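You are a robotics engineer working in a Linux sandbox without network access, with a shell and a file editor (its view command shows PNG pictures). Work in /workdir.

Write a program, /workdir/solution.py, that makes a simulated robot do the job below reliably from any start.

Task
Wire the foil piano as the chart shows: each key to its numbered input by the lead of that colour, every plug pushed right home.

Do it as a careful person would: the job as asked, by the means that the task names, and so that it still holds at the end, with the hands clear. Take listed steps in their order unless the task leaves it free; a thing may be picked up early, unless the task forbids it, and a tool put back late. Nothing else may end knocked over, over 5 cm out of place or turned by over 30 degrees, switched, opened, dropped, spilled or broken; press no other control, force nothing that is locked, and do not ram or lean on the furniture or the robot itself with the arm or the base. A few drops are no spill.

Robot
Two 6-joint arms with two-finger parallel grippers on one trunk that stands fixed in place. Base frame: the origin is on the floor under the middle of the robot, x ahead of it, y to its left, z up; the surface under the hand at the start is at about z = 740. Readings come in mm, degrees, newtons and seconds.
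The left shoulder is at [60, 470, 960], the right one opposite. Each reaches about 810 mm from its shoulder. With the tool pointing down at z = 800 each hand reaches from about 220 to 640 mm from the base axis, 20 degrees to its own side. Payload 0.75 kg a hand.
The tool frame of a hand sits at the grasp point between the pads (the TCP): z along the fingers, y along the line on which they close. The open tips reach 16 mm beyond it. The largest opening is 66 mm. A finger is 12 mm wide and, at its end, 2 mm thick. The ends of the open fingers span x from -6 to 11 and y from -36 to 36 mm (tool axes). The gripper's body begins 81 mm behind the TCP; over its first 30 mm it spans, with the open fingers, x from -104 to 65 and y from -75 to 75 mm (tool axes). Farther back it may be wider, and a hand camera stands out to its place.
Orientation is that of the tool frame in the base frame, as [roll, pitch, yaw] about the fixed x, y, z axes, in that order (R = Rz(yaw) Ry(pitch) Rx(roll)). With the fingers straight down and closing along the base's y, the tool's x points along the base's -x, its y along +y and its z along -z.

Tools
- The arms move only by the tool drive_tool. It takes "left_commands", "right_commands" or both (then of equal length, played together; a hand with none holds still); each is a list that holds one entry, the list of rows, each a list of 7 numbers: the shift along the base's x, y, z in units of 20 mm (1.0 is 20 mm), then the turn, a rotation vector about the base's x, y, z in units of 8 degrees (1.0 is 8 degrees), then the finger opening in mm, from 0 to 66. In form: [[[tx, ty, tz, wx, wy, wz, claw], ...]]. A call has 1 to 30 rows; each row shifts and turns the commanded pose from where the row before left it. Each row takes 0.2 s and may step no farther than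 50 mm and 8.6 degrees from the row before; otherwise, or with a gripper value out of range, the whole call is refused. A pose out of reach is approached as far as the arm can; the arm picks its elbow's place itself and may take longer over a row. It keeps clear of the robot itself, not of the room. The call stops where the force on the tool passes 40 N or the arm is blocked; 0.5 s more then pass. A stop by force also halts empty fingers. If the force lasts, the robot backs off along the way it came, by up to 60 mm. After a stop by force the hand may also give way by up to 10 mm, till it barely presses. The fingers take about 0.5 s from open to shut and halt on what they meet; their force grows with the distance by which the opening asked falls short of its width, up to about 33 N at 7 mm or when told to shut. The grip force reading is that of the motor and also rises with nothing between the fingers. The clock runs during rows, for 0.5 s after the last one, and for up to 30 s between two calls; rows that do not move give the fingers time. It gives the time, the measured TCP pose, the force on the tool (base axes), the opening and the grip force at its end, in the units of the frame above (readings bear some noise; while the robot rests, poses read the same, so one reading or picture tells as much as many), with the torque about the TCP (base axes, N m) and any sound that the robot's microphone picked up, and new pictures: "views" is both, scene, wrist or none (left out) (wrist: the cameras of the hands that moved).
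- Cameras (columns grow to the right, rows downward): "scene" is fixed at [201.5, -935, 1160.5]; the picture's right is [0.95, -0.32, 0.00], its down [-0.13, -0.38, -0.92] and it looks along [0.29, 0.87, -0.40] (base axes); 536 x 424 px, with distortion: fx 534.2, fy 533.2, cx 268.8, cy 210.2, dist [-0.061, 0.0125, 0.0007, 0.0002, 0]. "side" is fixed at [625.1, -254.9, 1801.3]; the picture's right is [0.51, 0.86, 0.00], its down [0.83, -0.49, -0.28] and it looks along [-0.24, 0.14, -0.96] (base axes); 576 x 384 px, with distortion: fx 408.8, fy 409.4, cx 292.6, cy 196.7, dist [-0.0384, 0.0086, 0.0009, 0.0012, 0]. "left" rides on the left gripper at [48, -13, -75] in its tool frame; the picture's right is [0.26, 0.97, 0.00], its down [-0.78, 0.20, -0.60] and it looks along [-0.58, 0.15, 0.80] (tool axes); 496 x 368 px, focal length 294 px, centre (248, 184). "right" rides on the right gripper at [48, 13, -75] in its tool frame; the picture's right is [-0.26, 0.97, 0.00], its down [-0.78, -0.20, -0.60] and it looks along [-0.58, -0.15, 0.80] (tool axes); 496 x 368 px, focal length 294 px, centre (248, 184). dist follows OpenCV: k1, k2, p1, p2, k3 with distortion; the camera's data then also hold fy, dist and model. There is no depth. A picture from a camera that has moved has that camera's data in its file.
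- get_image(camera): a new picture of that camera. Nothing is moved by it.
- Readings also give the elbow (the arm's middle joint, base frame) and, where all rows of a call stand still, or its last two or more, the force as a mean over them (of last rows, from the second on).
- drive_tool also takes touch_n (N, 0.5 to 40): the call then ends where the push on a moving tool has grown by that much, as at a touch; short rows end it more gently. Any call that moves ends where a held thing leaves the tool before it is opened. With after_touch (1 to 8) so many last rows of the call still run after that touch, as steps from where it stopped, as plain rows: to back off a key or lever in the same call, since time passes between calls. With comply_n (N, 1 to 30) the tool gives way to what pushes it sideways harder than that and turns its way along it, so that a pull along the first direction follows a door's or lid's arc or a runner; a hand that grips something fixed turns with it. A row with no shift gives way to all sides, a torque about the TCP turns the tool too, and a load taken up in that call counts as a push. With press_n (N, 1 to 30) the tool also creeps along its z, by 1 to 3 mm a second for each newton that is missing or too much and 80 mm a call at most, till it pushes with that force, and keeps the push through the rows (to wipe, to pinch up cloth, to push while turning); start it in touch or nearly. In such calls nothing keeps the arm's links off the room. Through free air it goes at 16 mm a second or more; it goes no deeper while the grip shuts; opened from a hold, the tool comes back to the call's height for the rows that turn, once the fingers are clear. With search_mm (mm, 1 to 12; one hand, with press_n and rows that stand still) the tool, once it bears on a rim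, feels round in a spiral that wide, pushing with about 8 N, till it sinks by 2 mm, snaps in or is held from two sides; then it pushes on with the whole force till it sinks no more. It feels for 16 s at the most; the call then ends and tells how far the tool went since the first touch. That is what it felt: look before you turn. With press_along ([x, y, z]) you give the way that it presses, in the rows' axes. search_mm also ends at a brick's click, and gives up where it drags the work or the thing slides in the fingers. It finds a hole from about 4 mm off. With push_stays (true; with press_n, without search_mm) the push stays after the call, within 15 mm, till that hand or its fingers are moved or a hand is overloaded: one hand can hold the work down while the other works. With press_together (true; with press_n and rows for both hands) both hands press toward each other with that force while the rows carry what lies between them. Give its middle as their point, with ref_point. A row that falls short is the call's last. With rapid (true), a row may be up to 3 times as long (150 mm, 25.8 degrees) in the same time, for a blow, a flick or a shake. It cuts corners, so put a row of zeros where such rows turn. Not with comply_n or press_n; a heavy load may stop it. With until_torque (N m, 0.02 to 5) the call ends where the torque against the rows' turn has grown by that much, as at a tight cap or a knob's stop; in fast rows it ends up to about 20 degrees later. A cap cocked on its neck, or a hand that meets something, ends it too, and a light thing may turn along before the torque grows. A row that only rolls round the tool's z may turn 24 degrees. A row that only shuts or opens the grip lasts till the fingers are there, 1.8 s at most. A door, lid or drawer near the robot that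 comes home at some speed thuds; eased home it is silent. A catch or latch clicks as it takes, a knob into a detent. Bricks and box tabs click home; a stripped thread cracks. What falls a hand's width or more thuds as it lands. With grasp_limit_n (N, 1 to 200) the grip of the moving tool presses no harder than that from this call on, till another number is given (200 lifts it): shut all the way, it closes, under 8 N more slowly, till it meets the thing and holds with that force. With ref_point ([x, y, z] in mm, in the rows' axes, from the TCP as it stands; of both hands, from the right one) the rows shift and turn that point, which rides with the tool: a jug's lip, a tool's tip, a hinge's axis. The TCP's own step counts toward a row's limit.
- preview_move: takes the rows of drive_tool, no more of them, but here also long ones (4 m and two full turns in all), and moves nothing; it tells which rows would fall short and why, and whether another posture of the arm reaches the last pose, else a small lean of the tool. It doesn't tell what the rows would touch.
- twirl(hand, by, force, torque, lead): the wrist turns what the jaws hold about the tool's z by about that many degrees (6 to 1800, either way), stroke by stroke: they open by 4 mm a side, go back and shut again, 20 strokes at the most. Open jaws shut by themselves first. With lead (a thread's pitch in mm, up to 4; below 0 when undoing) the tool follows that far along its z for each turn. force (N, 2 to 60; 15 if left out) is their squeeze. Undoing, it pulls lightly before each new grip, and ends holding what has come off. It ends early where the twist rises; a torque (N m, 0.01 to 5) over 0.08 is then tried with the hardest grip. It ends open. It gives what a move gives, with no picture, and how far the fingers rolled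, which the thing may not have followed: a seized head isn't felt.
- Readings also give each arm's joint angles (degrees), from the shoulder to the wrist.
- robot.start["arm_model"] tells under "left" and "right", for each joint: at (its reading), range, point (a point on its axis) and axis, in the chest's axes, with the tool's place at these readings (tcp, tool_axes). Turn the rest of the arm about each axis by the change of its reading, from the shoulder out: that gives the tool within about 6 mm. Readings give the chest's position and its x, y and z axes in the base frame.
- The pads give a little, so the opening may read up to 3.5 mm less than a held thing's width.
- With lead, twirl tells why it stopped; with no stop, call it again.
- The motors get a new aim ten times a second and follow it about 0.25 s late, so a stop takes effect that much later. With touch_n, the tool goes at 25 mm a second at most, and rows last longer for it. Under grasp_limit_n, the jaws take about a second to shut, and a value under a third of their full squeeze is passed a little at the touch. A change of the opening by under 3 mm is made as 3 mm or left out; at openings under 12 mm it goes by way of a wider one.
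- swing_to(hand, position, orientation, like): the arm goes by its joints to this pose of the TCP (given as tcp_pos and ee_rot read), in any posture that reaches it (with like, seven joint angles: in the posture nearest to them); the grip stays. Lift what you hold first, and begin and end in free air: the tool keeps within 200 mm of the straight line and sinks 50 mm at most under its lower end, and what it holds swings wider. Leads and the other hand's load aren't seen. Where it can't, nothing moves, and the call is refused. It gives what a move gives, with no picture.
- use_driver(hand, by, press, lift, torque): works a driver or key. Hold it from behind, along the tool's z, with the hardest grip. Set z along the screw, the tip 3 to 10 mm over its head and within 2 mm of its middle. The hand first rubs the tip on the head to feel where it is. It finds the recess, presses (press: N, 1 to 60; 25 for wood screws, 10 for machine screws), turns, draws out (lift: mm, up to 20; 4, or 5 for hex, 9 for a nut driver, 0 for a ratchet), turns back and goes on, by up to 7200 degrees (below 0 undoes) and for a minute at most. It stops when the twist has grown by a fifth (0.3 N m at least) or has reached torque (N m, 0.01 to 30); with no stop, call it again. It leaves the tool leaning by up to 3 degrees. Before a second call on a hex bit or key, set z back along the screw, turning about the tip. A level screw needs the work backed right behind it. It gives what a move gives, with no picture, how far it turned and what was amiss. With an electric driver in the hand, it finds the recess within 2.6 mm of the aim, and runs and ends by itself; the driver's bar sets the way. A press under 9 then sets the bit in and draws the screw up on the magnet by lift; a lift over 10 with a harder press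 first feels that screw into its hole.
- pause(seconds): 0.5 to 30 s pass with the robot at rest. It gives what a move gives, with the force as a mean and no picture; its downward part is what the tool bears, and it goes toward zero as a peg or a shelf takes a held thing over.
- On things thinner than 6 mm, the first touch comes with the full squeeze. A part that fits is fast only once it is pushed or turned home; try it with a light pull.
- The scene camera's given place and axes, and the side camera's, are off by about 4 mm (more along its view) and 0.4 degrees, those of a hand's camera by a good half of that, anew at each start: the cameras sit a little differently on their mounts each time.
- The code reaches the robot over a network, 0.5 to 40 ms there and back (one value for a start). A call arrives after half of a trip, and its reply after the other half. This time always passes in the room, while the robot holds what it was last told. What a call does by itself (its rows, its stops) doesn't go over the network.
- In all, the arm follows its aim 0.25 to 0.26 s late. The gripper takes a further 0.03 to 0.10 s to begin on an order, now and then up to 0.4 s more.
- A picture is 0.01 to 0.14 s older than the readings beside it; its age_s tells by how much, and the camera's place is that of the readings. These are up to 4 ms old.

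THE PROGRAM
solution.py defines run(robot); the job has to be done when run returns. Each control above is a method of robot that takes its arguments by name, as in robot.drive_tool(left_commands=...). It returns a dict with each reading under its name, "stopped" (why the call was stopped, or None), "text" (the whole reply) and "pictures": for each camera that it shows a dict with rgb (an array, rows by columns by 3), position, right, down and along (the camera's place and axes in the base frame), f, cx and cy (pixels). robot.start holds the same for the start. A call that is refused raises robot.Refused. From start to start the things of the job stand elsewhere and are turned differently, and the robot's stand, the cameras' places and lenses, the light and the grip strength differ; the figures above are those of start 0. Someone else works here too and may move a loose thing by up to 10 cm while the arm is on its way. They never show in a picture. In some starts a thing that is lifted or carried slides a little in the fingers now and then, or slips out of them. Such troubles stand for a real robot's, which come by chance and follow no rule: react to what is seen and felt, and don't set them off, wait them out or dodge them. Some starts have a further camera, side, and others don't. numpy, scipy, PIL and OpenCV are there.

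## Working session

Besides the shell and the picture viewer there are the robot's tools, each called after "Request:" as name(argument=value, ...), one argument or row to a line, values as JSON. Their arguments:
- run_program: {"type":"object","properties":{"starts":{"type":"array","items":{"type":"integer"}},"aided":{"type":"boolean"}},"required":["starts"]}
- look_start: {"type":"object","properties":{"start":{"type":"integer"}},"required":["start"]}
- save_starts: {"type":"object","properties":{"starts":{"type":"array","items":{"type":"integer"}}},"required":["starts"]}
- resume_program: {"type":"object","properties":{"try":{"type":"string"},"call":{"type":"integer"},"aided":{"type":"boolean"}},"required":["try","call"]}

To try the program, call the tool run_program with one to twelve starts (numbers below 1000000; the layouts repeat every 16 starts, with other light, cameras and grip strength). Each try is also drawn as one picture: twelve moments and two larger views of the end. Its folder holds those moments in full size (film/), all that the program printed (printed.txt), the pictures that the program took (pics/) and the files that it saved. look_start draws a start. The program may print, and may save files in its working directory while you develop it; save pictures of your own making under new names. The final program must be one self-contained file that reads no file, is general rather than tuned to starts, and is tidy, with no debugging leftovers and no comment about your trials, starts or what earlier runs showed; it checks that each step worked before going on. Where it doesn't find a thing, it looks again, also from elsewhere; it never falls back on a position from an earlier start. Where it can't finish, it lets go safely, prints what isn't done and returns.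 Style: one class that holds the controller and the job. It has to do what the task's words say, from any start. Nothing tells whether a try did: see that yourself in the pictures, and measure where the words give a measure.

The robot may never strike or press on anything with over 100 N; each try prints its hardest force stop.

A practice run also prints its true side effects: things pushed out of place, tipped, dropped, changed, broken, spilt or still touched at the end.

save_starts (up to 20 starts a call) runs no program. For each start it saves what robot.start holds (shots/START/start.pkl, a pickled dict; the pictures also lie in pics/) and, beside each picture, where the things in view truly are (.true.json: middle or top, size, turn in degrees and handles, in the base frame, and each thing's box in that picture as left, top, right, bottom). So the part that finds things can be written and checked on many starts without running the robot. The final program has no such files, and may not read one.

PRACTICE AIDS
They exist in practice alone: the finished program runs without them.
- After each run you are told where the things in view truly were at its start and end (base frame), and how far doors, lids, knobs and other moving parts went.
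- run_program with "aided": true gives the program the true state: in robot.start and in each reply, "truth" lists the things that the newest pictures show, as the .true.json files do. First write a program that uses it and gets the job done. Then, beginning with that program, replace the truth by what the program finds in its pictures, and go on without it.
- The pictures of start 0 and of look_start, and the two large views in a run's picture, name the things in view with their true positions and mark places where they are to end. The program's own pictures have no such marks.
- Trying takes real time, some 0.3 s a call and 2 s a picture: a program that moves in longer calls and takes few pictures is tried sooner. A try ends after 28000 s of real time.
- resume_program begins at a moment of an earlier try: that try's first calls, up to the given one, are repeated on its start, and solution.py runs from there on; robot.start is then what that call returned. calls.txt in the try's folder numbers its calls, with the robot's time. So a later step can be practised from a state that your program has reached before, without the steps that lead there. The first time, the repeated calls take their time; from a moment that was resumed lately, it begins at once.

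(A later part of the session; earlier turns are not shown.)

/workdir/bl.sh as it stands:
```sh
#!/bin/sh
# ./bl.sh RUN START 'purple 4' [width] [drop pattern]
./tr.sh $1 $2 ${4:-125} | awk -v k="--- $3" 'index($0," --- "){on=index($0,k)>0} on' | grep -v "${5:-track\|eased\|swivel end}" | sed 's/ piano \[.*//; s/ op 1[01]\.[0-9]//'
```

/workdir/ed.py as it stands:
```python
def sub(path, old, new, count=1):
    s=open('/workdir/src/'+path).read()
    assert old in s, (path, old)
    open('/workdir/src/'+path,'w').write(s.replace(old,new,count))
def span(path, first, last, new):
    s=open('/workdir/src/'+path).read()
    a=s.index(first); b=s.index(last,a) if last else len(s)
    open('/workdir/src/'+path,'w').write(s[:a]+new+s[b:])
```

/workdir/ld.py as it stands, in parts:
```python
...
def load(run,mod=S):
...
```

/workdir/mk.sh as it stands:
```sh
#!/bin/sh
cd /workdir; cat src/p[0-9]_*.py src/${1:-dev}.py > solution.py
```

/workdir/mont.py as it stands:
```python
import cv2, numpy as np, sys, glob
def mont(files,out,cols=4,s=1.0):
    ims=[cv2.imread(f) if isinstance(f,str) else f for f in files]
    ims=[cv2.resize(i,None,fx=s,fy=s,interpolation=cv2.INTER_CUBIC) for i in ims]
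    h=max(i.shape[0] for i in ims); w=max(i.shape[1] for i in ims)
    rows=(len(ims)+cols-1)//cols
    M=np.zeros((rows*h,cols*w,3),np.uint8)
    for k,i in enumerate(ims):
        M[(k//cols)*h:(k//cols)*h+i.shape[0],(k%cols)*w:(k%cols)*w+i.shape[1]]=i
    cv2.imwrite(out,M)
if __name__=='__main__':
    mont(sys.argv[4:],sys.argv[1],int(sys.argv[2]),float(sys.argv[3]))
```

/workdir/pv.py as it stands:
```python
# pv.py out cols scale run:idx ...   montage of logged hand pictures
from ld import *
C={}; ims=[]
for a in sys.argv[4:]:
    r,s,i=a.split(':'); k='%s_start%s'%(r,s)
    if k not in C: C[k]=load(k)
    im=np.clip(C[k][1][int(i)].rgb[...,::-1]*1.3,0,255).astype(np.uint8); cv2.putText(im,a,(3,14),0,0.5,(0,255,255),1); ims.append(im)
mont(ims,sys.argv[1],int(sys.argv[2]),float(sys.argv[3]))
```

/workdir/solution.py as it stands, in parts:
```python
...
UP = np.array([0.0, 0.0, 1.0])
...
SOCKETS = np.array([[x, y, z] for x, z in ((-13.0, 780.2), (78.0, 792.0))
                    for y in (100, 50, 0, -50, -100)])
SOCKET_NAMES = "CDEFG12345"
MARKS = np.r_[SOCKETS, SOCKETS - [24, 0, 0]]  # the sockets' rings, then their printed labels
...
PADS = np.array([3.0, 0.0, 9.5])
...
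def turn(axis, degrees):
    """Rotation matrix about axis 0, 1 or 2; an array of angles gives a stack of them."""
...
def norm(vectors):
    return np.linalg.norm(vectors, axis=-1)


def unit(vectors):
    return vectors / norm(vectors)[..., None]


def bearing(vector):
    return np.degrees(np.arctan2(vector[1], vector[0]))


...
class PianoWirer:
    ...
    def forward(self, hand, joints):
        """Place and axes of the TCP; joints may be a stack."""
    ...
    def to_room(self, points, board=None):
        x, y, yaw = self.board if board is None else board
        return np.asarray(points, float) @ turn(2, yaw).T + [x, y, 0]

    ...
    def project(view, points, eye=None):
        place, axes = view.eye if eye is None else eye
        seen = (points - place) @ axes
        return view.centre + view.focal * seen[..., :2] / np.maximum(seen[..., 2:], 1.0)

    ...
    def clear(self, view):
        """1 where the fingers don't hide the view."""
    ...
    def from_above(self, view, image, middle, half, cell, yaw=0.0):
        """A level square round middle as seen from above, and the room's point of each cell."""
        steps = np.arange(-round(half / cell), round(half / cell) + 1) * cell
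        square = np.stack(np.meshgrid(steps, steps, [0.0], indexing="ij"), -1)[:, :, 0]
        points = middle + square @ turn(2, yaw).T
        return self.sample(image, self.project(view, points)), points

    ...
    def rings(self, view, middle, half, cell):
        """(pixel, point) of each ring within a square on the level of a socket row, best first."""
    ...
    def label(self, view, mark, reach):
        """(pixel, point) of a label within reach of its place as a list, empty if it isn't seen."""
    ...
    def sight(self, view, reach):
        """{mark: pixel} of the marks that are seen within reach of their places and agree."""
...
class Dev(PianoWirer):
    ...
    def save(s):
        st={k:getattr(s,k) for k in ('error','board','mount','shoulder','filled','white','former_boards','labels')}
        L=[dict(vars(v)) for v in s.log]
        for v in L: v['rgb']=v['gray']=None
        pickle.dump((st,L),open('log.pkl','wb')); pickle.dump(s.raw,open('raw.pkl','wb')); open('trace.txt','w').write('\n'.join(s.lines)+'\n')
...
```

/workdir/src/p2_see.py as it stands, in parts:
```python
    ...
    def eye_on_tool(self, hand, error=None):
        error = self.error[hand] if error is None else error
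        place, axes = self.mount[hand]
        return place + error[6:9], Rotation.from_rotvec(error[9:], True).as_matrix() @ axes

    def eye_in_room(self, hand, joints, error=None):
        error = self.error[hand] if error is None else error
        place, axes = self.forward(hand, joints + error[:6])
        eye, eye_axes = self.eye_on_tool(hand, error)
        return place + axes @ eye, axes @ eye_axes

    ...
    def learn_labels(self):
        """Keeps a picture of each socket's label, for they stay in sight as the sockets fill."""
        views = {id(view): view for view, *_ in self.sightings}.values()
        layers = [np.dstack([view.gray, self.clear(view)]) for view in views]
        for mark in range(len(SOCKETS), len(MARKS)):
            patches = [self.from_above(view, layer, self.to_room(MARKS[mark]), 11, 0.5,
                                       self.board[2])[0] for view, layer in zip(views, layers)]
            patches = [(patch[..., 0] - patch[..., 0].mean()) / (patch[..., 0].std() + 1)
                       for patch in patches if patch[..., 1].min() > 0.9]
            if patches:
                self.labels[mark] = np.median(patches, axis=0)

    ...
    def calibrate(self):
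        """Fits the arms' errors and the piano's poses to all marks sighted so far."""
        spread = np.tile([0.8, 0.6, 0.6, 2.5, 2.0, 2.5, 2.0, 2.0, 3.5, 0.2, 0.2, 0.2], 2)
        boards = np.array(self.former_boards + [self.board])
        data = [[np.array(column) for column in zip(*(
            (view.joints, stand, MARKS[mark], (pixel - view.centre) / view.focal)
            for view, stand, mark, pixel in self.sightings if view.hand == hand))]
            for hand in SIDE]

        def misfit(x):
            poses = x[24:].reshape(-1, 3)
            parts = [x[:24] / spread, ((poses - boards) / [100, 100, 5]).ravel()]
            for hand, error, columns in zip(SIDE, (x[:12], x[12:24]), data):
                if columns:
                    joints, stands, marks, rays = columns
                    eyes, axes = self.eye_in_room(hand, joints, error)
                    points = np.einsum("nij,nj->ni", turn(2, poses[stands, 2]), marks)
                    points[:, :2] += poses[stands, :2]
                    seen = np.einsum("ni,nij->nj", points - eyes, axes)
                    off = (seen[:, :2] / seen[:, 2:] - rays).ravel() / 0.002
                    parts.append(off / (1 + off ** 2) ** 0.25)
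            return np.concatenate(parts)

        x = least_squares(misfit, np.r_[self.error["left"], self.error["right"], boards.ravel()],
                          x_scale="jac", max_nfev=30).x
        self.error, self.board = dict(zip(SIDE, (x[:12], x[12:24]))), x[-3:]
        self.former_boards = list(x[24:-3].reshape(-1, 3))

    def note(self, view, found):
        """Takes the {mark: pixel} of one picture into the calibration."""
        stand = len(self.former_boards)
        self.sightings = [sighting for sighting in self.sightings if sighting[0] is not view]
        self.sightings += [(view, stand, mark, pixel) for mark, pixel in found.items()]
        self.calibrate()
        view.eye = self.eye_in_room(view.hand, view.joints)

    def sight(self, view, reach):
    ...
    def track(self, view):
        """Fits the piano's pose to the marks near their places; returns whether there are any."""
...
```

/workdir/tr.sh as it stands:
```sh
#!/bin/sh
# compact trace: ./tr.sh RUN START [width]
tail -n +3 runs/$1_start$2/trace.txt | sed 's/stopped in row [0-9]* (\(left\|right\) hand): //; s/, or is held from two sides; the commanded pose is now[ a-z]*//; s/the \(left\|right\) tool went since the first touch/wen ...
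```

View /tmp/a.png

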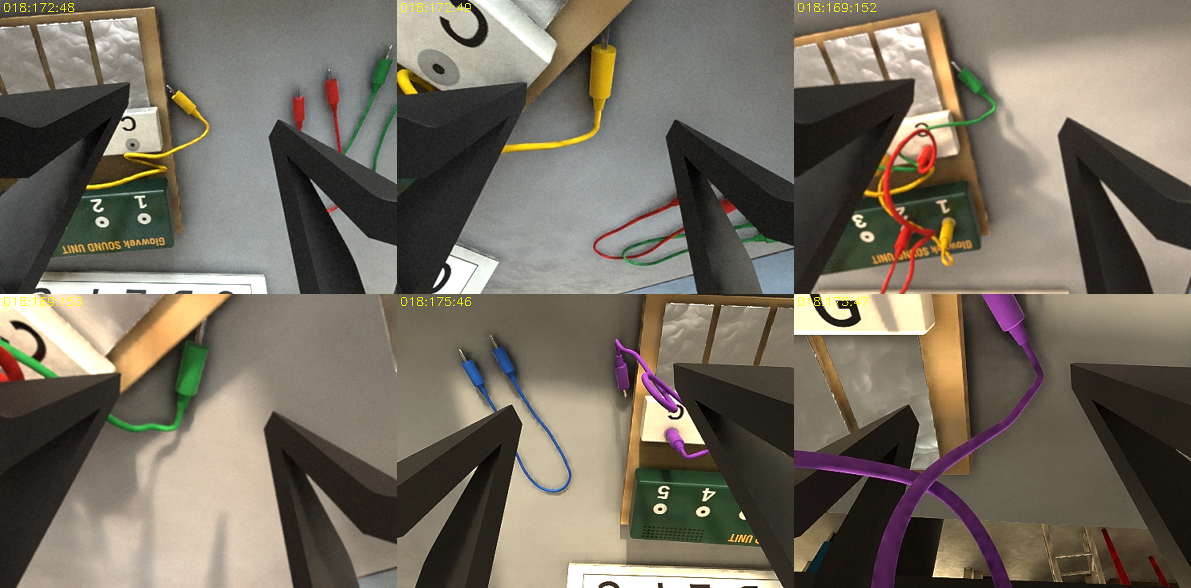

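```bash
cd /workdir && cat > t34.py <<'EOF'
import sys,re,glob,numpy as np
np.set_printoptions(precision=1,suppress=True,linewidth=200)
R=[]
for run in sys.argv[1:]:
  for d in sorted(glob.glob('runs/%s_start*'%run)):
    L=open(d+'/trace.txt').read().split('\n'); name=None; lim=None; prev=None; end=None
    for k,l in enumerate(L):
        if ' --- ' in l: name=l.split('--- ')[1]; name=name[0]+name[-1]
        m=re.search(r'limit (\d) aim (\d+)',l)
        if m: lim=int(m[1]); aim=int(m[2])
        m=re.search(r'swivel end \[(.*?)\]',l)
        if m: end=np.array(m[1].split(),float)
        m=re.search(r'(picked|swivelled) (.) q (\S+) lean (\S+) mid \[(.*?)\].*tilt (\S+) true (\S+)',l)
        if m:
            cur=float(m[4]),np.array(m[5].split(),float)
            if m[1]=='swivelled':
                R.append((d[-3:],name,m[2],lim,aim if lim else 0,prev,cur,end,int(m[6])-int(m[7]))); lim=None; end=None
            prev=cur
for lim in (None,3,5,7):
  for second in (0,1):
    print('limit',lim,'second',second,' '.join('%s%s%s:%.0f>%.0f%s'%(r[0],r[1],r[2],r[5][0],r[6][0],'' if r[7] is None else '(%.0f)'%r[7][0]) for r in R if r[3]==lim and r[1][1].isdigit()==second))
EOF
python3 t34.py 018
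```

```text
limit None second 0 168yDl:75>98
limit None second 1 162b5r:76>92 163p4r:70>71 163p4r:71>70 163p4r:70>71 163p4r:71>69 168p4r:62>70 168y1l:86>71 168y1l:71>70 168y1l:87>85 169g3l:74>75 169g3l:86>91 172y1l:52>49 172b5r:65>68 175r2l:91>91 175r2l:91>93 175r2l:83>85 175r2l:85>81 175r2l:76>75 175r2l:75>69 175r2l:94>93 175r2l:93>92
limit 3 second 0 160yDr:81>30(-2) 160bFr:93>31(-2) 161yDl:97>27(-4) 161gEl:91>35(-6) 162bFr:93>24(-3) 162rCr:92>18(-2) 163yDl:93>20(-3) 164pGr:90>21(-2) 164bFr:92>26(-3) 166yDl:92>26(-3) 166bFr:92>27(-4) 168pGr:93>14(-1) 168rCl:100>24(-4) 169yDl:97>20(-3) 172yDl:92>9(-2) 173yDr:105>28(-3) 175pGr:92>20(-2) 175yDl:91>21(-4)
limit 3 second 1 160p4r:89>20(-2) 160g3r:92>27(-2) 161b5r:75>24(-6) 162g3r:85>16(-3) 163b5r:75>21(-2) 163r2l:98>29(-2) 163g3l:44>36(-1) 164b5r:71>27(-2) 166p4r:81>17(-4) 166b5r:92>21(-4) 168p4r:70>20(-3) 168b5r:82>19(-4) 169b5r:83>20(-3) 169g3l:75>24(-6) 172y1l:100>23(-3) 172y1l:52>52(-3) 172b5r:68>32(2) 172p4r:76>24(-5) 173p4r:86>29(-4) 175b5r:83>20(-1)
limit 5 second 0 160rCr:88>33(-4) 161pGr:92>41(-8) 161rCl:92>33(-4) 162pGr:91>26(-4) 163pGr:93>17(-3) 163rCl:92>30(-5) 163gEl:92>35(-7) 164yDr:99>34(-4) 164bFr:52>100(1) 164gEr:80>13(-3) 166rCl:92>34(-4) 166bFr:91>35(-8) 166gEl:92>42(-8) 168pGr:82>14(-2) 168yDl:98>36(-7) 168gEr:90>29(-2) 169pGr:92>35(-5) 169gEl:92>40(-9) 172yDl:93>26(-3) 173bFr:91>35(-4) 173yDr:101>33(-6) 175rCl:91>32(-5)
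limit 5 second 1 160y1r:92>30(-2) 160b5r:85>35(-2) 161y1l:87>33(-6) 161g3l:73>39(-7) 162b5r:83>15(-3) 162r2r:92>30(-2) 163y1l:72>24(-5) 164p4r:83>27(-2) 166y1l:84>27(-4) 168r2r:92>30(-4) 169y1l:66>30(-6) 169r2l:100>40(-7) 169g3l:91>35(-6) 172y1l:62>59(2) 172y1l:98>27(-3) 172b5r:81>34(-4) 172p4r:92>35(-3) 175p4r:82>11(-2) 175y1l:76>17(-6)
limit 7 second 0 160pGr:93>36(-3) 160gEr:90>36(-4) 161bFr:91>36(-5) 162gEr:54>26(-4) 163bFr:92>27(-3) 164bFr:91>26(-4) 164bFr:100>20(-4) 164gEr:90>30(-2) 166pGr:93>29(-6) 166bFr:92>28(-7) 168pGr:74>37(-2) 168bFr:92>34(-3) 169rCl:93>41(-9) 169bFr:92>42(-8) 169gEl:55>38(-7) 172bFr:92>35(-3) 172pGr:92>33(-3) 173pGr:92>30(-3) 175bFr:93>39(-6)
limit 7 second 1 160r2r:79>27(-3) 161p4r:91>40(-6) 161r2l:81>23(-6) 162p4r:96>26(-2) 162b5r:92>25(-0) 163p4r:82>17(-6) 163r2l:81>19(-4) 163g3l:93>44(-6) 164y1r:95>35(-3) 166r2l:84>29(-2) 166g3l:69>36(-4) 168y1l:85>33(-8) 168g3r:90>25(-3) 169p4r:92>36(-6) 172y1l:76>23(-4) 172y1l:59>59(-6) 173b5r:81>32(-4) 175p4r:91>43(-7)
```

```bash
cd /workdir && ./tr.sh 018 175 200 | awk '/--- red 2/{on=1} on' | grep -v 'track\|eased\|swivel end\|found\|push' | sed 's/| err.*piano/piano/' | cut -c1-130 | head -36; ./bl.sh 018 163 'purple 4' 135 'eased\|swivel end\|found\|push\|pull'| head -9
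```

```text
585/109 t1212 --- red 2
591/111 t1228 examined l q 1.00 at [83.1 158.7 744.1] yaw -42 slope -10 | err [-2.3 0.6 -2.3] tilt 80 true 90
598/111 t1252 lowered by 2.3 raised -1.9
602/112 t1261 picked l q 1.00 lean 91.3 mid [9.5 0.6 9. ] op 11.3 piano [437.0, 5.0] 6.0
613/113 t1280 swivelled l q 1.00 lean 90.9 mid [10.3 0.3 6.9] op 11.0 | err [-21.7 -14.2 0.8] tilt 52 true 51
626/114 t1297 swivelled l q 1.00 lean 93.0 mid [10.1 0.3 7.2] op 11.0 | err [-21.8 -14.5 0.1] tilt 55 true 54
626/114 t1297 lay down left [-85. 180. 755.5]
639/117 t1327 examined l q 1.00 at [-91. 181.4 746.3] yaw 150 slope -12 | err [-29.9 -8.5 -2.1] tilt 78 true 83
643/117 t1334 lowered by 1.6 raised 0.3
647/118 t1343 picked l q 1.00 lean 83.3 mid [6.4 0.7 7.5] op 11.3 piano [422.0, -1.0] 10.0
647/118 t1343 piano moved? [-16.1 -5.1 4. ] [7, 15, 18, 19]
657/119 t1361 swivelled l q 0.97 lean 84.8 mid [6.5 0.7 7.8] op 11.3 | err [-14.5 -9.6 -0.3] tilt 47 true 44
668/120 t1376 swivelled l q 0.97 lean 81.1 mid [6.4 0.7 8.1] op 11.0 | err [-16.3 -9.5 -1.2] tilt 44 true 41
668/120 t1376 lay down left [-85. 180. 755.5]
681/123 t1407 examined l q 1.00 at [-90.1 188.1 750.4] yaw -171 slope 5 | err [-20.7 -5.3 0.6] tilt 95 true 70
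684/123 t1413 lowered by 2.6 raised 4.4
688/124 t1421 picked l q 0.95 lean 75.5 mid [5.2 0.9 5.5] op 11.0 piano [412.0, -5.0] 12.0
688/124 t1421 piano moved? [-10.6 -4.3 2.8] [15, 17, 18, 19]
701/125 t1443 swivelled l q 1.00 lean 75.1 mid [5.2 0.8 5.7] op 10.7 | err [-21.8 -14.6 -0.7] tilt 37 true 35
712/126 t1457 swivelled l q 0.97 lean 68.6 mid [5.3 0.7 5.8] op 10.7 | err [-22.2 -15.2 -0.9] tilt 31 true 37
712/126 t1457 lay down left [-85. 180. 755.5]
723/128 t1487 examined l q 1.00 at [-82.9 182.4 744.6] yaw 171 slope 3 | err [-29.2 -8. -1.3] tilt 93 true 90
728/128 t1495 lowered by 2.4 raised -1.4
732/129 t1503 picked l q 1.00 lean 93.7 mid [6.5 0.4 7.4] op 11.3 piano [398.0, -13.0] 16.0
732/129 t1503 piano moved? [-14.9 -7.6 3.7] [7, 15, 18, 19]
743/130 t1518 swivelled l q 0.95 lean 93.1 mid [6. 0.6 8.5] op 11.0 | err [-32.2 -23.6 -1.3] tilt 55 true 54
753/131 t1526 swivelled l q 1.00 lean 91.7 mid [6. 0.5 7.9] op 11.0 | err [-33.3 -23.6 -0.8] tilt 53 true 53
753/131 t1526 lay down left [-85. 180. 755.5]
768/135 t1560 examined l q 0.71 at [-41.4 95.4 761.4] yaw -145 slope 13 | err [-31. -5.7 -30.2] tilt 103 true 2
772/135 t1566 drive the force on the tool passed its limit at 52 N (the readings are from after the []
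773/135 t1568 lowered by 2.3 raised -24.8
775/135 t1572 missed 0.0 0.0
784/139 t1588 examined l q 0.66 at [-67.4 174.8 741.9] yaw -77 slope 8 | err [-42.4 -28.3 -4.8] tilt 98 true 88
789/139 t1600 lowered by 3.2 raised -4.1
794/140 t1611 picked l q 0.74 lean 3.0 mid [3.5 -0.3 10.5] op 11.3 piano [375.0, -31.0] 21.0
794/140 t1611 piano moved? [-24.6 -17.7 6.1] [7, 15, 18, 19]
128/40 t266 --- purple 4
135/43 t278 examined r q 1.00 at [-47.8 -179.3 748.9] yaw -85 slope -12 | err [-0.8 -1.6 -0.5] tilt 78 true 75
140/43 t287 lowered by 1.1 raised 2.9
144/44 t296 picked r q 1.00 lean 69.7 mid [5.8 -0.8 6.5] | err [-1.7 -1.7 0.2] tilt 62 true 67
144/44 t296 track [2, 3, 5, 6, 15, 16, 17] [0.4 -0.2 0.1 0.2] res 0.6
152/45 t312 swivelled r q 1.00 lean 71.0 mid [5.7 -0.7 6.1] | err [-2.8 -0.7 0.4] tilt 33 true 37
159/46 t322 swivelled r q 1.00 lean 69.6 mid [5.7 -0.6 6. ] | err [-2.6 -0.6 -0. ] tilt 31 true 41
159/46 t322 lay down right [-125. -180. 755.5]
172/49 t351 examined r q 1.00 at [-131.5 -186.8 750.9] yaw 169 slope -8 | err [-1.8 -1.2 0.6] tilt 82 true 70
```

```bash
cd /workdir && python3 pv.py /tmp/a.png 3 0.8 018:175:108 018:175:109 018:175:110 018:175:112 018:175:115 018:175:118
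```

```text
(no output)
```

View /tmp/a.png

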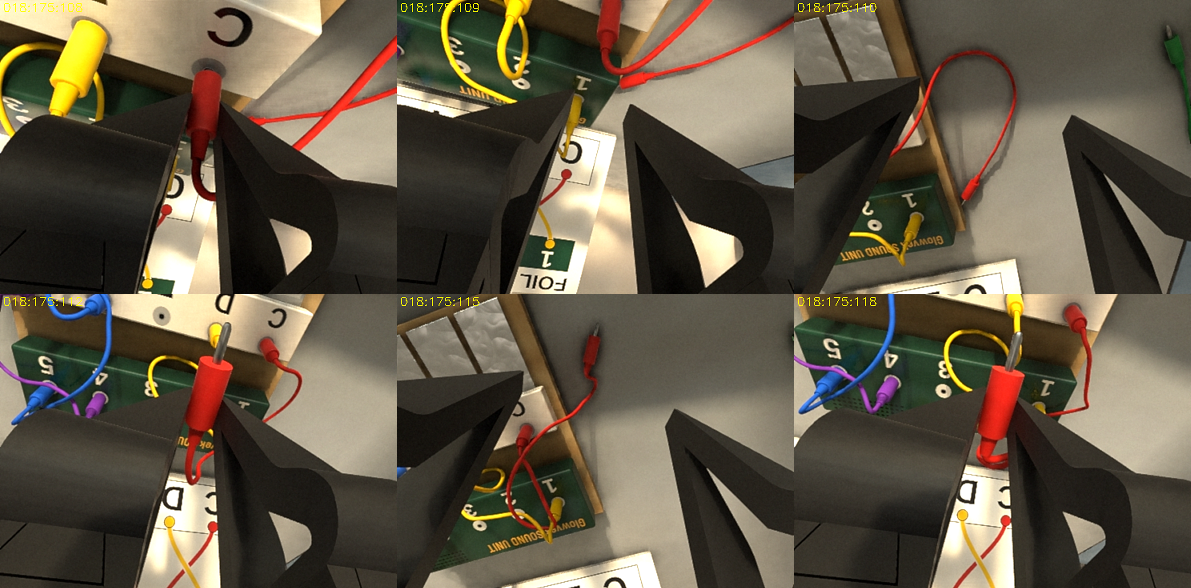

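```bash
cd /workdir && head -4 runs/018_start164/trace.txt | cut -c1-330; ./tr.sh 018 164 170 | grep 'track\|moved\|SEATED\|---\|hover' | sed 's/ mid \[.*yaw/ yaw/; s/tilt [0-9]* piano/piano/' | cut -c1-150 | head -48
```

```text
56/23 t113 chart {'red': (0, 6), 'yellow': (1, 5), 'green': (2, 7), 'blue': (3, 9), 'purple': (4, 8)}
73/31 t147 mark [ 483.7 -138.6    2.2] {'left': array([-0.2, -0.2,  0.3,  0.4,  1.9, -1.8,  1.3, -0.2, -1.3,  0.1, -0.3,  0. ]), 'right': array([-1.3, -0. ,  0.2,  2.7,  2.1,  0.3, -0.7,  1. ,  0.3, -0.1, -0. , -0. ])}
73/31 t147 --- yellow D
76/32 t157    found [-100.7  180.7  742.6] 166.7 -10.1 1.0
73/31 t147 --- yellow D
93/34 t194 piano moved? [1.7 -4.7 2.2] [0, 1, 2, 12, 13, 14, 15, 19]
93/34 t194 track [0, 1, 2, 3, 15] [-1.8 4.7 -2. 0.5] res 0.4
107/36 t228 hover r q 1.00 lean 33.5 yaw -3 | err [-4.8 0.5 1.2] tilt 0 true 1
107/36 t228 track [1, 2, 5, 9, 15] [0.1 0.2 -0.2 0.8] res 2.5
125/38 t264 SEATED yellow D [1.8 0.4 11.8] piano [487.0, -138.0] 2.0 mine [483.7 -138.4 2.3]
125/38 t264 --- yellow 1
160/43 t343 track [2, 3, 4, 9, 15] [-0.1 -0.2 0.1 0. ] res 0.6
174/45 t375 hover r q 1.00 lean 33.5 yaw 8 | err [-3.8 -2.3 0.5] tilt 1 true 3
174/45 t375 track [5, 6] [0. -1.3 0.2 0.6] res 0.4
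196/47 t415 SEATED yellow 1 [0.6 1.3 12. ] piano [487.0, -138.0] 2.0 mine [483.6 -139.9 2.6]
196/47 t415 --- purple G
213/52 t449 track [3, 6, 7, 16] [-0.4 1.1 -0.2 0.4] res 0.5
227/54 t481 hover r q 1.00 lean 20.7 yaw -2 | err [-4.2 -0.1 0.6] tilt 1 true 2
227/54 t481 track [4] [-0.2 0.3 -0. 0. ] res 0.0
246/56 t511 SEATED purple G [2.5 0.3 11.8] piano [487.0, -138.0] 2.0 mine [483. -138.5 2.4]
246/56 t511 --- purple 4
261/59 t540 track [2, 3, 6, 15, 16] [0.4 -0.1 0. 0.4] res 0.3
275/61 t571 hover r q 0.95 lean 28.9 yaw 8 | err [-3.3 -1.6 0.6] tilt 2 true 0
275/61 t571 track [9] [-0.2 -0.8 -0.1 -0. ] res 0.0
293/63 t605 SEATED purple 4 [2.3 1.2 11. ] piano [487.0, -138.0] 2.0 mine [483.2 -139.3 2.3]
293/63 t605 --- red C
376/75 t759 --- blue F
390/78 t790 piano moved? [0.7 -3.6 2.8] [2, 3, 6, 13, 14, 16]
390/78 t790 track [6, 14, 16] [-1.1 -0.9 -0. -3.1] res 2.1
405/80 t824 hover r q 0.95 lean 25.5 yaw -6 | err [-5. 6.2 0.6] tilt 1 true 1
405/80 t824 track [6, 14, 16] [0. -0.8 0.2 -0.8] res 1.8
421/82 t865 piano moved? [1.4 1.8 -0.1] [2, 3, 6, 14, 16, 19]
421/82 t865 track [2, 6, 14, 16] [-1.3 -0.3 -0.2 -3.3] res 9.5
424/83 t872 hover r q 0.92 lean 31.6 yaw -15 | err [-6.2 5.7 0.6] tilt 1 true 1
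424/83 t872 track [7, 14] [-1.2 -1. 1. -0.4] res 0.2
436/85 t908 piano moved? [2.6 1.4 -0.8] [2, 3, 6, 14, 16, 19]
436/85 t908 track [2, 6, 14, 16] [-1.3 -0.3 -0.2 -3. ] res 9.4
439/86 t915 hover r q 0.95 lean 32.4 yaw -15 | err [-5.8 5.5 1.6] tilt 1 true 1
439/86 t915 track [7, 14] [-1.2 -0.8 1. -0.1] res 0.1
477/91 t992 piano moved? [2.5 1.2 -0.8] [2, 3, 6, 14, 16]
477/91 t992 track [2, 6, 14, 16] [-1.4 -0.4 -0.2 -3.2] res 9.9
492/93 t1027 hover r q 1.00 lean 25.7 yaw -5 | err [-5.6 5.1 0.3] tilt 0 true 0
492/93 t1027 track [6, 14, 16] [0.1 -1.3 0.3 -1. ] res 2.0
508/95 t1068 piano moved? [1.4 1.4 -0.1] [2, 3, 6, 14, 15, 16, 19]
508/95 t1068 track [2, 6, 14, 15, 16] [0. 0.7 -0.6 -1.2] res 7.5
511/96 t1075 hover r q 1.00 lean 34.3 yaw -15 | err [-6.4 4.9 0.9] tilt 1 true 1
511/96 t1075 track [7, 14] [-2.6 -1.9 1.4 -0.3] res 0.1
525/98 t1114 piano moved? [2.1 1.3 -0.8] [2, 3, 6, 14, 16, 19]
525/98 t1114 track [2, 6, 14, 16] [-1.3 -0.4 -0.2 -3. ] res 9.4
528/99 t1121 hover r q 1.00 lean 34.9 yaw -25 | err [-6.5 7.2 1.6] tilt 0 true 2
528/99 t1121 track [7, 14] [-1.1 -0.6 1. -0.4] res 0.2
562/103 t1200 piano moved? [2.9 1. -0.9] [2, 3, 6, 13, 14, 16]
```

```bash
cd /workdir && cat > t35.py <<'EOF'
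from ld import *
from solution import *
run=sys.argv[1]; w,V=load(run); ims=[]
w.board=V[32].board
for i in map(int,sys.argv[2:]):
    v=V[i]; w.filled=v.filled
    im=np.clip(v.rgb[...,::-1]*1.3,0,255).astype(np.uint8); im=cv2.resize(im,None,fx=1.2,fy=1.2)
    for k,p in enumerate(w.project(v,w.to_room(MARKS))): cv2.drawMarker(im,tuple(np.int32(p*1.2)),(0,255,0),0,6)
    out=[]
    for mark,point in enumerate(w.to_room(MARKS)):
        if mark in w.filled: continue
        seen=w.rings(v,point,12,0.4) if mark<10 else w.label(v,mark,12)
        for px,at in seen[:1]: cv2.circle(im,tuple(np.int32(px*1.2)),3,(0,0,255),1); out.append('%d%s'%(mark,(at-point)[:2]))
    print(i,' '.join(out)); ims.append(im)
mont(ims,'/tmp/a.png',2,1)
mont([np.uint8(np.clip(w.labels[k]*50+128,0,255))[...,None].repeat(3,2) for k in sorted(w.labels)],'/tmp/b.png',10,2)
EOF
python3 t35.py 018_start164 34 78 80 82
```

```text
34 0[-0.4 -0.3] 1[-0.4  0.1] 2[-0.2  0.3] 3[-0.2  0.3] 4[-0.1  0.1] 12[ 6.4 -7.9] 13[ 5.9 -8.4] 14[ 4.9 -8.5] 15[-1.1 -0.1] 19[  5.3 -10.3]
78 2[-0.5  0. ] 3[-0.3  0.1] 6[-1.  -0.2] 13[ 5.9 -8.9] 14[ 4.7 -8.6] 16[-1.1 -0.2] 17[ 5.8 -9.9]
80 3[-0.5 -0.1] 6[-2.5 -1.8] 14[ 4.7 -8.4] 16[-2.3 -1.9] 17[  4.8 -10.7]
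82 2[-0.3 -0. ] 3[-0.2  0.1] 6[-0.9 -0.3] 14[ 4.8 -8.6] 16[-1.  -0.2] 17[ 5.8 -9.8] 19[  5.  -10.2]
```

View /tmp/a.png

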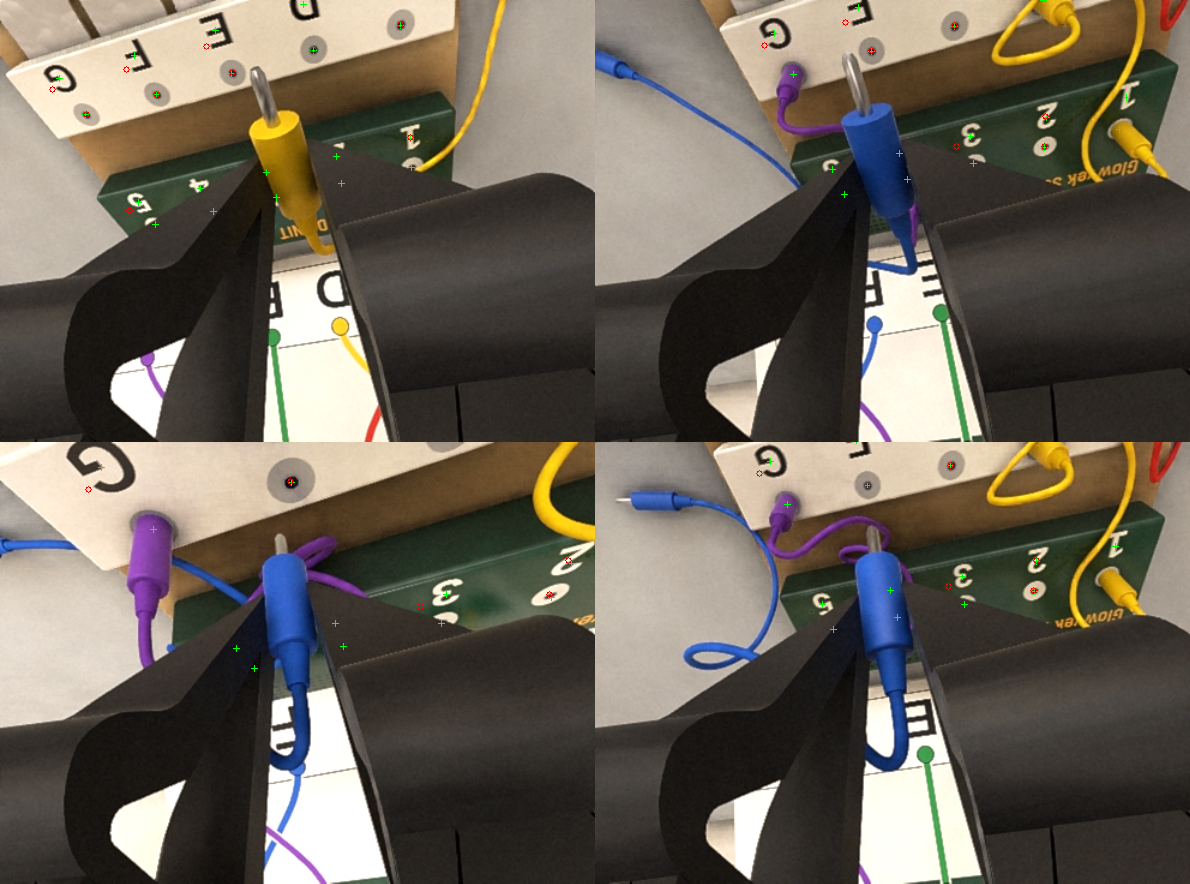

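```bash
cd /workdir && cat > t36.py <<'EOF'
from ld import *
from solution import *
w,V=load('018_start164'); w.board=V[32].board; w.filled={}
for i,v in enumerate(V[:22]):
    f=w.sight(v,3); lay=np.dstack([v.gray,w.clear(v)])
    ok=[m for m in range(10,20) if w.from_above(v,lay,w.to_room(MARKS[m]),11,0.5,w.board[2])[0][...,1].min()>0.9]
    print(i,v.hand,v.board,[k for k in f if k<10],ok)
EOF
python3 t36.py
```

```text
0 right None [0, 1, 2, 3, 5, 6, 7, 8, 9] [10, 11, 12, 13, 15, 16, 17, 18]
1 right None [0, 1, 2, 3, 4, 6, 7, 8, 9] [12, 13, 14, 16, 17, 18]
2 right [ 478.  -130.9    3.7] [0, 1, 2, 3, 4, 6, 7, 8, 9] [12, 13, 14, 17, 18]
3 right [ 475.4 -129.5    3.5] [3, 4, 6, 8, 9] [13, 14, 18, 19]
4 right [ 475.4 -129.5    3.5] [3, 4, 7, 9] [13, 18, 19]
5 right [ 475.4 -129.5    3.5] [1, 2, 3, 4, 7, 8, 9] [18, 19]
6 right [ 475.4 -129.5    3.5] [0, 2, 3, 5, 6, 7, 8, 9] [15, 16, 17, 18, 19]
7 right [ 475.3 -129.6    3.3] [0, 1, 2, 3, 4, 5, 6, 7, 8, 9] [10, 11, 14, 15, 16, 17, 18]
8 right [ 475.9 -129.3    3.1] [1, 2, 3, 5, 6, 7, 8] [11, 12, 13, 18]
9 right [ 475.9 -129.3    3.1] [1, 2, 3, 4, 5, 6, 7, 8] [11, 12, 13, 18, 19]
10 right [ 476.4 -129.4    3.3] [0, 1, 2, 3, 4, 5, 6, 7, 8, 9] [10, 15, 16, 17, 18, 19]
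11 right [ 476.5 -129.2    3.2] [2, 3, 5, 6, 7, 8, 9] [13, 15, 16, 17, 18, 19]
12 left [ 476.6 -129.3    3.3] [0, 1, 2, 5, 6, 7, 8, 9] [10, 11, 12, 15, 16, 17, 18]
13 left [ 483.4 -137.8    2.1] [0, 1, 2, 3, 4, 5, 6, 7, 8] [10, 11, 12, 13, 15, 16, 17]
14 left [ 482.6 -136.9    2.3] [0, 1, 2, 5, 6, 7, 8] [11, 12, 15, 16, 17]
15 left [ 482.6 -136.9    2.3] [1, 2, 3, 4, 5, 6, 7, 8, 9] [11, 15, 16, 17, 18, 19]
16 left [ 483.3 -137.8    2.2] [0, 1, 2, 3, 4, 5, 6, 7, 8, 9] [15, 16, 17, 18, 19]
17 left [ 483.1 -137.7    2.3] [0, 1, 3, 4, 5] [10, 11, 14, 16, 17]
18 left [ 483.1 -137.7    2.3] [1, 2, 5, 6, 7, 8, 9] [11, 15, 16, 17, 18, 19]
19 left [ 483.7 -138.6    2.2] [0, 1, 4, 5, 6, 7] [10, 11, 15, 16, 17]
20 left [ 483.7 -138.6    2.2] [0, 1, 2, 3, 4, 5, 6] [10, 11, 12, 15, 16]
21 left [ 483.7 -138.6    2.2] [0, 1, 2, 5, 6, 7, 8] [10, 11, 12, 15, 16, 17]
```

View /tmp/b.png

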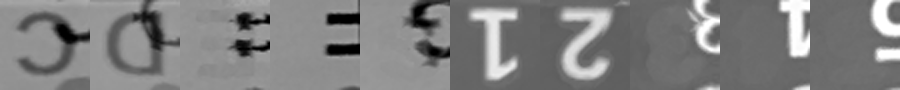

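```bash
cd /workdir && python3 - <<'EOF'
from ed import *
sub('p2_see.py','''        self.former_boards = list(x[24:-3].reshape(-1, 3))
''','''        self.former_boards = list(x[24:-3].reshape(-1, 3))
        for view, *_ in self.sightings:
            view.eye = self.eye_in_room(view.hand, view.joints)
''')
sub('p2_see.py','''        self.calibrate()
        view.eye = self.eye_in_room(view.hand, view.joints)
''','''        self.calibrate()
''')
sub('p2_see.py','''        views = {id(view): view for view, *_ in self.sightings}.values()
''','''        views = {id(view): view for view, stand, *_ in self.sightings
                 if stand == len(self.former_boards)}.values()
''')
EOF
./mk.sh; cat > t37.py <<'EOF'
from ld import *
from solution import *
import re
rows=[]
for d in sorted(glob.glob('runs/018_start*')+glob.glob('runs/017_start*')):
    L=open(d+'/trace.txt').read().split('\n'); 
    if not any('hover' in l for l in L): continue
    w,V=load(d[5:]); n0=[int(re.search(r'/(\d+)',l)[1]) for l in L if ' mark ' in l][0]; B0=V[n0].board; w.board=B0; w.filled={}; w.former_boards=[]
    hwe=2.0 if '018' in d else 0
    w.sightings=[(v,0) for v in V[:21]]; w.labels={}; w.learn_labels()
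    homes={}
    for l in L:
        m=re.search(r'/(\d+) t\d+ SEATED (\w+) (\w)',l)
        if m:
            v=V[int(m[1])]; k=SOCKET_NAMES.index(m[3]); T=[np.array(t['centre']) for t in v.truth if t['name']==m[2]+' plug']
            if T: homes[k]=min(T,key=lambda c:norm(c-w.to_room(SOCKETS[k])))
    for l in L:
        if ' --- ' in l: col,k=l.split('--- ')[1].split(); k=SOCKET_NAMES.index(k)
        m=re.search(r'/(\d+) t\d+ hover (.) q (\S+) lean (\S+) mid \[(.*?)\]',l)
        if not m or k not in homes: continue
        v=V[int(m[1])]; w.filled=v.filled; w.board=B0
        place,axes=w.forward(v.hand,v.joints+w.error[v.hand][:6])
        mid=np.array(m[5].split(),float); ray=unit(PADS-w.eye_on_tool(v.hand)[0]); mid=mid+hwe*ray
        pin=turn(1,float(m[4]))@UP
        T=[np.array(t['centre']) for t in v.truth if t['name']==col+' plug']
        if not T: continue
        true=min(T,key=lambda c:norm(c-place))-homes[k]
        r=w.rings(v,w.to_room(SOCKETS[k]),8,0.4)
        if not r: continue
        f=w.sight(v,8); w.track(v)
        Y=turn(2,bearing(-axes[:,0]))
        e=((place+axes@(mid+2*pin)-r[0][1])-true)@Y; e[2]-=11.5
        rows.append((int(d.split('start')[1]),v.hand=='left',k,*e,*((w.to_room(SOCKETS[k])-r[0][1])@Y)[:2],*((w.to_room(SOCKETS[k],B0)-r[0][1])@Y)[:2],float(m[4]),*(axes@ray)@Y,len(f)))
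R=np.array(rows); np.save('/tmp/aim.npy',R)
for s in np.unique(R[:,0]):
  for h in (0,1):
    r=R[(R[:,0]==s)&(R[:,1]==h)]
    if len(r): print(int(s),'rl'[h],len(r),'err',np.median(r[:,3:6],0),r[:,3:5].std(0),'track-ring',r[:,6:8].mean(0),abs(r[:,6:8]).max(0),'cal-ring',np.median(r[:,8:10],0))
print(np.median(R[:,3:6],0),R[:,3:6].std(0),R[:,11:14].mean(0))
EOF
python3 t37.py
```

```text
0 r 8 err [ 1.7  0.2 -1.3] [1.  0.5] track-ring [0.1 0. ] [0.3 0. ] cal-ring [0.5 0. ]
1 r 3 err [ 0.7  0.1 -0.8] [0.6 0.6] track-ring [ 0.1 -0. ] [0.3 0.1] cal-ring [ 0.1 -0.3]
1 l 5 err [ 0.6  0.2 -0.6] [0.9 0.2] track-ring [-0. -0.] [0.3 0. ] cal-ring [-0.1  0.1]
5 r 3 err [ 0.2 -0.5 -0.8] [1.3 0.4] track-ring [ 0.1 -0. ] [0.2 0.1] cal-ring [1.2 0.3]
5 l 4 err [ 2.3  0.7 -1.7] [0.9 0.5] track-ring [ 0.1 -0. ] [0.3 0.1] cal-ring [1.7 0.6]
11 r 4 err [ 1.3 -0.7 -1.4] [0.3 0.4] track-ring [ 0.2 -0. ] [0.2 0.1] cal-ring [0.9 0.5]
11 l 6 err [ 1.6 -0.5 -1.2] [1.  0.3] track-ring [0.5 0.1] [1.3 0.2] cal-ring [0.4 0.4]
160 r 10 err [ 1.7 -0.3 -0.9] [0.6 0.3] track-ring [ 0.3 -0. ] [0.6 0.2] cal-ring [0.4 0.6]
161 r 2 err [ 1.1 -0.4 -0.4] [0.3 0.3] track-ring [-0.  0.] [0. 0.] cal-ring [-0.3  0.5]
161 l 1 err [ 0.4  0.6 -0.2] [0. 0.] track-ring [0. 0.] [0. 0.] cal-ring [0.5 1.3]
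162 r 6 err [-0.2 -0.4  0.4] [1.3 0.6] track-ring [0.1 0. ] [0.3 0. ] cal-ring [0. 0.]
163 r 4 err [ 1.8 -0.3 -2. ] [0.8 0.3] track-ring [ 0.2 -0. ] [0.5 0.1] cal-ring [ 0.6 -1.8]
163 l 9 err [ 1.1  0.3 -1.2] [0.8 0.4] track-ring [0.1 0. ] [0.5 0.2] cal-ring [ 1.2 -1.3]
164 r 9 err [ 0.2  0.2 -0.9] [0.5 0.3] track-ring [ 0.6 -0.1] [1.  0.2] cal-ring [ 0.5 -0.1]
166 r 10 err [ 0.4 -0.7 -0.4] [0.9 0.4] track-ring [-0.  0.] [0.3 0. ] cal-ring [0.1 0.4]
166 l 4 err [ 0.9  0.6 -0.3] [0.5 0.8] track-ring [-0. -0.] [0.2 0. ] cal-ring [0.2 0.1]
168 r 6 err [-0.2 -0.6 -0.2] [1.6 0.7] track-ring [-0.  0.] [0.3 0.1] cal-ring [ 0.2 -0.6]
168 l 3 err [-0.  -0.1 -0.6] [0.7 0.4] track-ring [-0.1 -0.1] [0.2 0.1] cal-ring [-0.2 -0.3]
169 r 3 err [ 1.2 -0.3 -0.4] [0.3 0.2] track-ring [-0.  0.] [0. 0.] cal-ring [-0.   0.6]
169 l 3 err [-0.6  0.7  0.1] [0.8 0.4] track-ring [-0.3 -0. ] [0.7 0.1] cal-ring [-2.   3.7]
172 l 4 err [ 1.3  0.7 -1.6] [1.  0.3] track-ring [0.6 0. ] [0.7 0.3] cal-ring [ 0.2 -0.7]
173 r 9 err [ 0.4 -0.1  0.1] [1.1 0.7] track-ring [-0.  0.] [0.2 0.1] cal-ring [-0.6 -0.1]
175 r 1 err [ 6.7 -1.4 -2.2] [0. 0.] track-ring [ 0. -0.] [0. 0.] cal-ring [ 0.1 -0.1]
175 l 3 err [-1.5  0.6 -0.8] [43.7 14. ] track-ring [-0.2 -0.1] [0.4 0.2] cal-ring [-1.  -1.4]
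[ 0.8 -0.  -0.8] [8.6 2.7 1. ] [ 0.8 -0.  -0.5]
```

```bash
cd /workdir && ./bl.sh 018 166 'blue F' 125 'eased\|swivel\|found\|push\|pull\|picked\|limit\|track\|engaged\|examined\|lowered by'| head -32; python3 pv.py /tmp/a.png 3 0.8 018:166:85 018:166:86 018:166:88 018:166:89 018:166:90 018:166:91
```

```text
370/79 t805 --- blue F
382/81 t831 hoist [-99.5 -209.4 1120. ]
403/84 t880 hover r q 0.89 lean 26.7 mid [6.1 -0.7 9.8] yaw 1 | err [-4. -0.2 1.4] tilt 1 true 0
409/84 t888 lowered tip [1.2 -1.5 0.9] rot [-0.3 -0.3 -0.3] F [-0.5 -1.9 0.5]
410/84 t888 drive None ['went: [4.4, -10.5, -0.7]']
410/84 t903 searched tip [6.3 -11. 0.3] rot [1.3 -0.8 0.8] F [1.2 5.6 4.7]
411/85 t903 at r q 0.89 true-sock [9.1 -11.2 24.8] | err [-2.9 -0.3 0.9] tilt 2 true 3
419/87 t919 hover r q 0.97 lean 29.1 mid [6.6 -0.8 8.2] yaw -9 | err [-6.3 0.9 1.4] tilt 6 true 5
426/87 t929 lowered tip [0.7 -1.6 1.7] rot [0.1 -0.4 -0.4] F [-1. -0.4 -0.4]
427/87 t929 drive None ['went: [4.2, -10.0, -0.5]']
427/87 t944 searched tip [7.7 -8.1 1.2] rot [1.8 -1. 0.7] F [0.6 6.2 4.5]
428/88 t944 at r q 0.97 true-sock [10.1 -10.1 24.8] | err [-4.3 0.2 1.9] tilt 2 true 1
436/90 t959 hover r q 0.97 lean 32.0 mid [6.1 -0.9 9.5] yaw 1 | err [-4.3 0.1 0.8] tilt 1 true 1
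445/90 t972 lowered tip [2.6 -1.3 0.2] rot [-0.3 -0.6 -0.3] F [0.1 0.6 1.2]
446/90 t972 drive None ['went: [1.8, 5.0, -0.2]']
446/90 t989 searched tip [5.4 3.8 0. ] rot [-0.4 -1.1 -1.4] F [-0.5 -6.5 5.8]
447/91 t989 at r q 0.97 true-sock [7.6 3.8 24.8] | err [-2.8 0.3 0.7] tilt 1 true 3
450/91 t996 lay down right [-125. -180. 755.5]
483/96 t1069 hover r q 0.97 lean 35.8 mid [3.9 -1.1 8.9] yaw -10 | err [-4.3 -0.3 -0.2] tilt 0 true 0
492/96 t1082 lowered tip [1.8 -1. -0.3] rot [0. -0.4 -0.2] F [-0.2 -0.5 0.3]
493/96 t1082 drive None ['went: [1.7, 4.6, -0.1]']
493/96 t1099 searched tip [4. 5.2 -0.3] rot [0.1 -1.3 -1.3] F [-0.4 -8.4 6.8]
494/97 t1099 at r q 0.97 true-sock [8.6 3.8 24.8] | err [-4.4 0.6 0.4] tilt 1 true 1
502/99 t1115 hover r q 1.00 lean 35.5 mid [4.3 -0.9 7.7] yaw -8 | err [-4.6 0.4 0.6] tilt 1 true 1
511/99 t1127 lowered tip [1.5 1. 0.4] rot [0.3 -0.5 0. ] F [-0.6 -0.3 1. ]
512/99 t1127 drive None ['went: [4.4, -9.8, -0.3]']
512/99 t1143 searched tip [6.8 -8. 0.3] rot [1.3 -0.5 1.3] F [0.7 3.8 5.7]
513/100 t1143 at r q 1.00 true-sock [10.1 -10.1 24.8] | err [-4.9 0.6 1. ] tilt 1 true 1
521/102 t1158 hover r q 0.97 lean 35.1 mid [4.1 -1.1 8.8] yaw -9 | err [-3.3 -0.3 -0.2] tilt 1 true 1
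526/102 t1165 lowered tip [1. -1.9 -0.6] rot [-0.3 -0.3 -0.2] F [-0.8 -2.8 1.4]
527/102 t1165 drive None ['went: [0.8, 3.4, -0.1]']
527/102 t1183 searched tip [1.1 1.6 -0.7] rot [-0.5 -0.3 -0.7] F [-0. -4.7 4.7]
```

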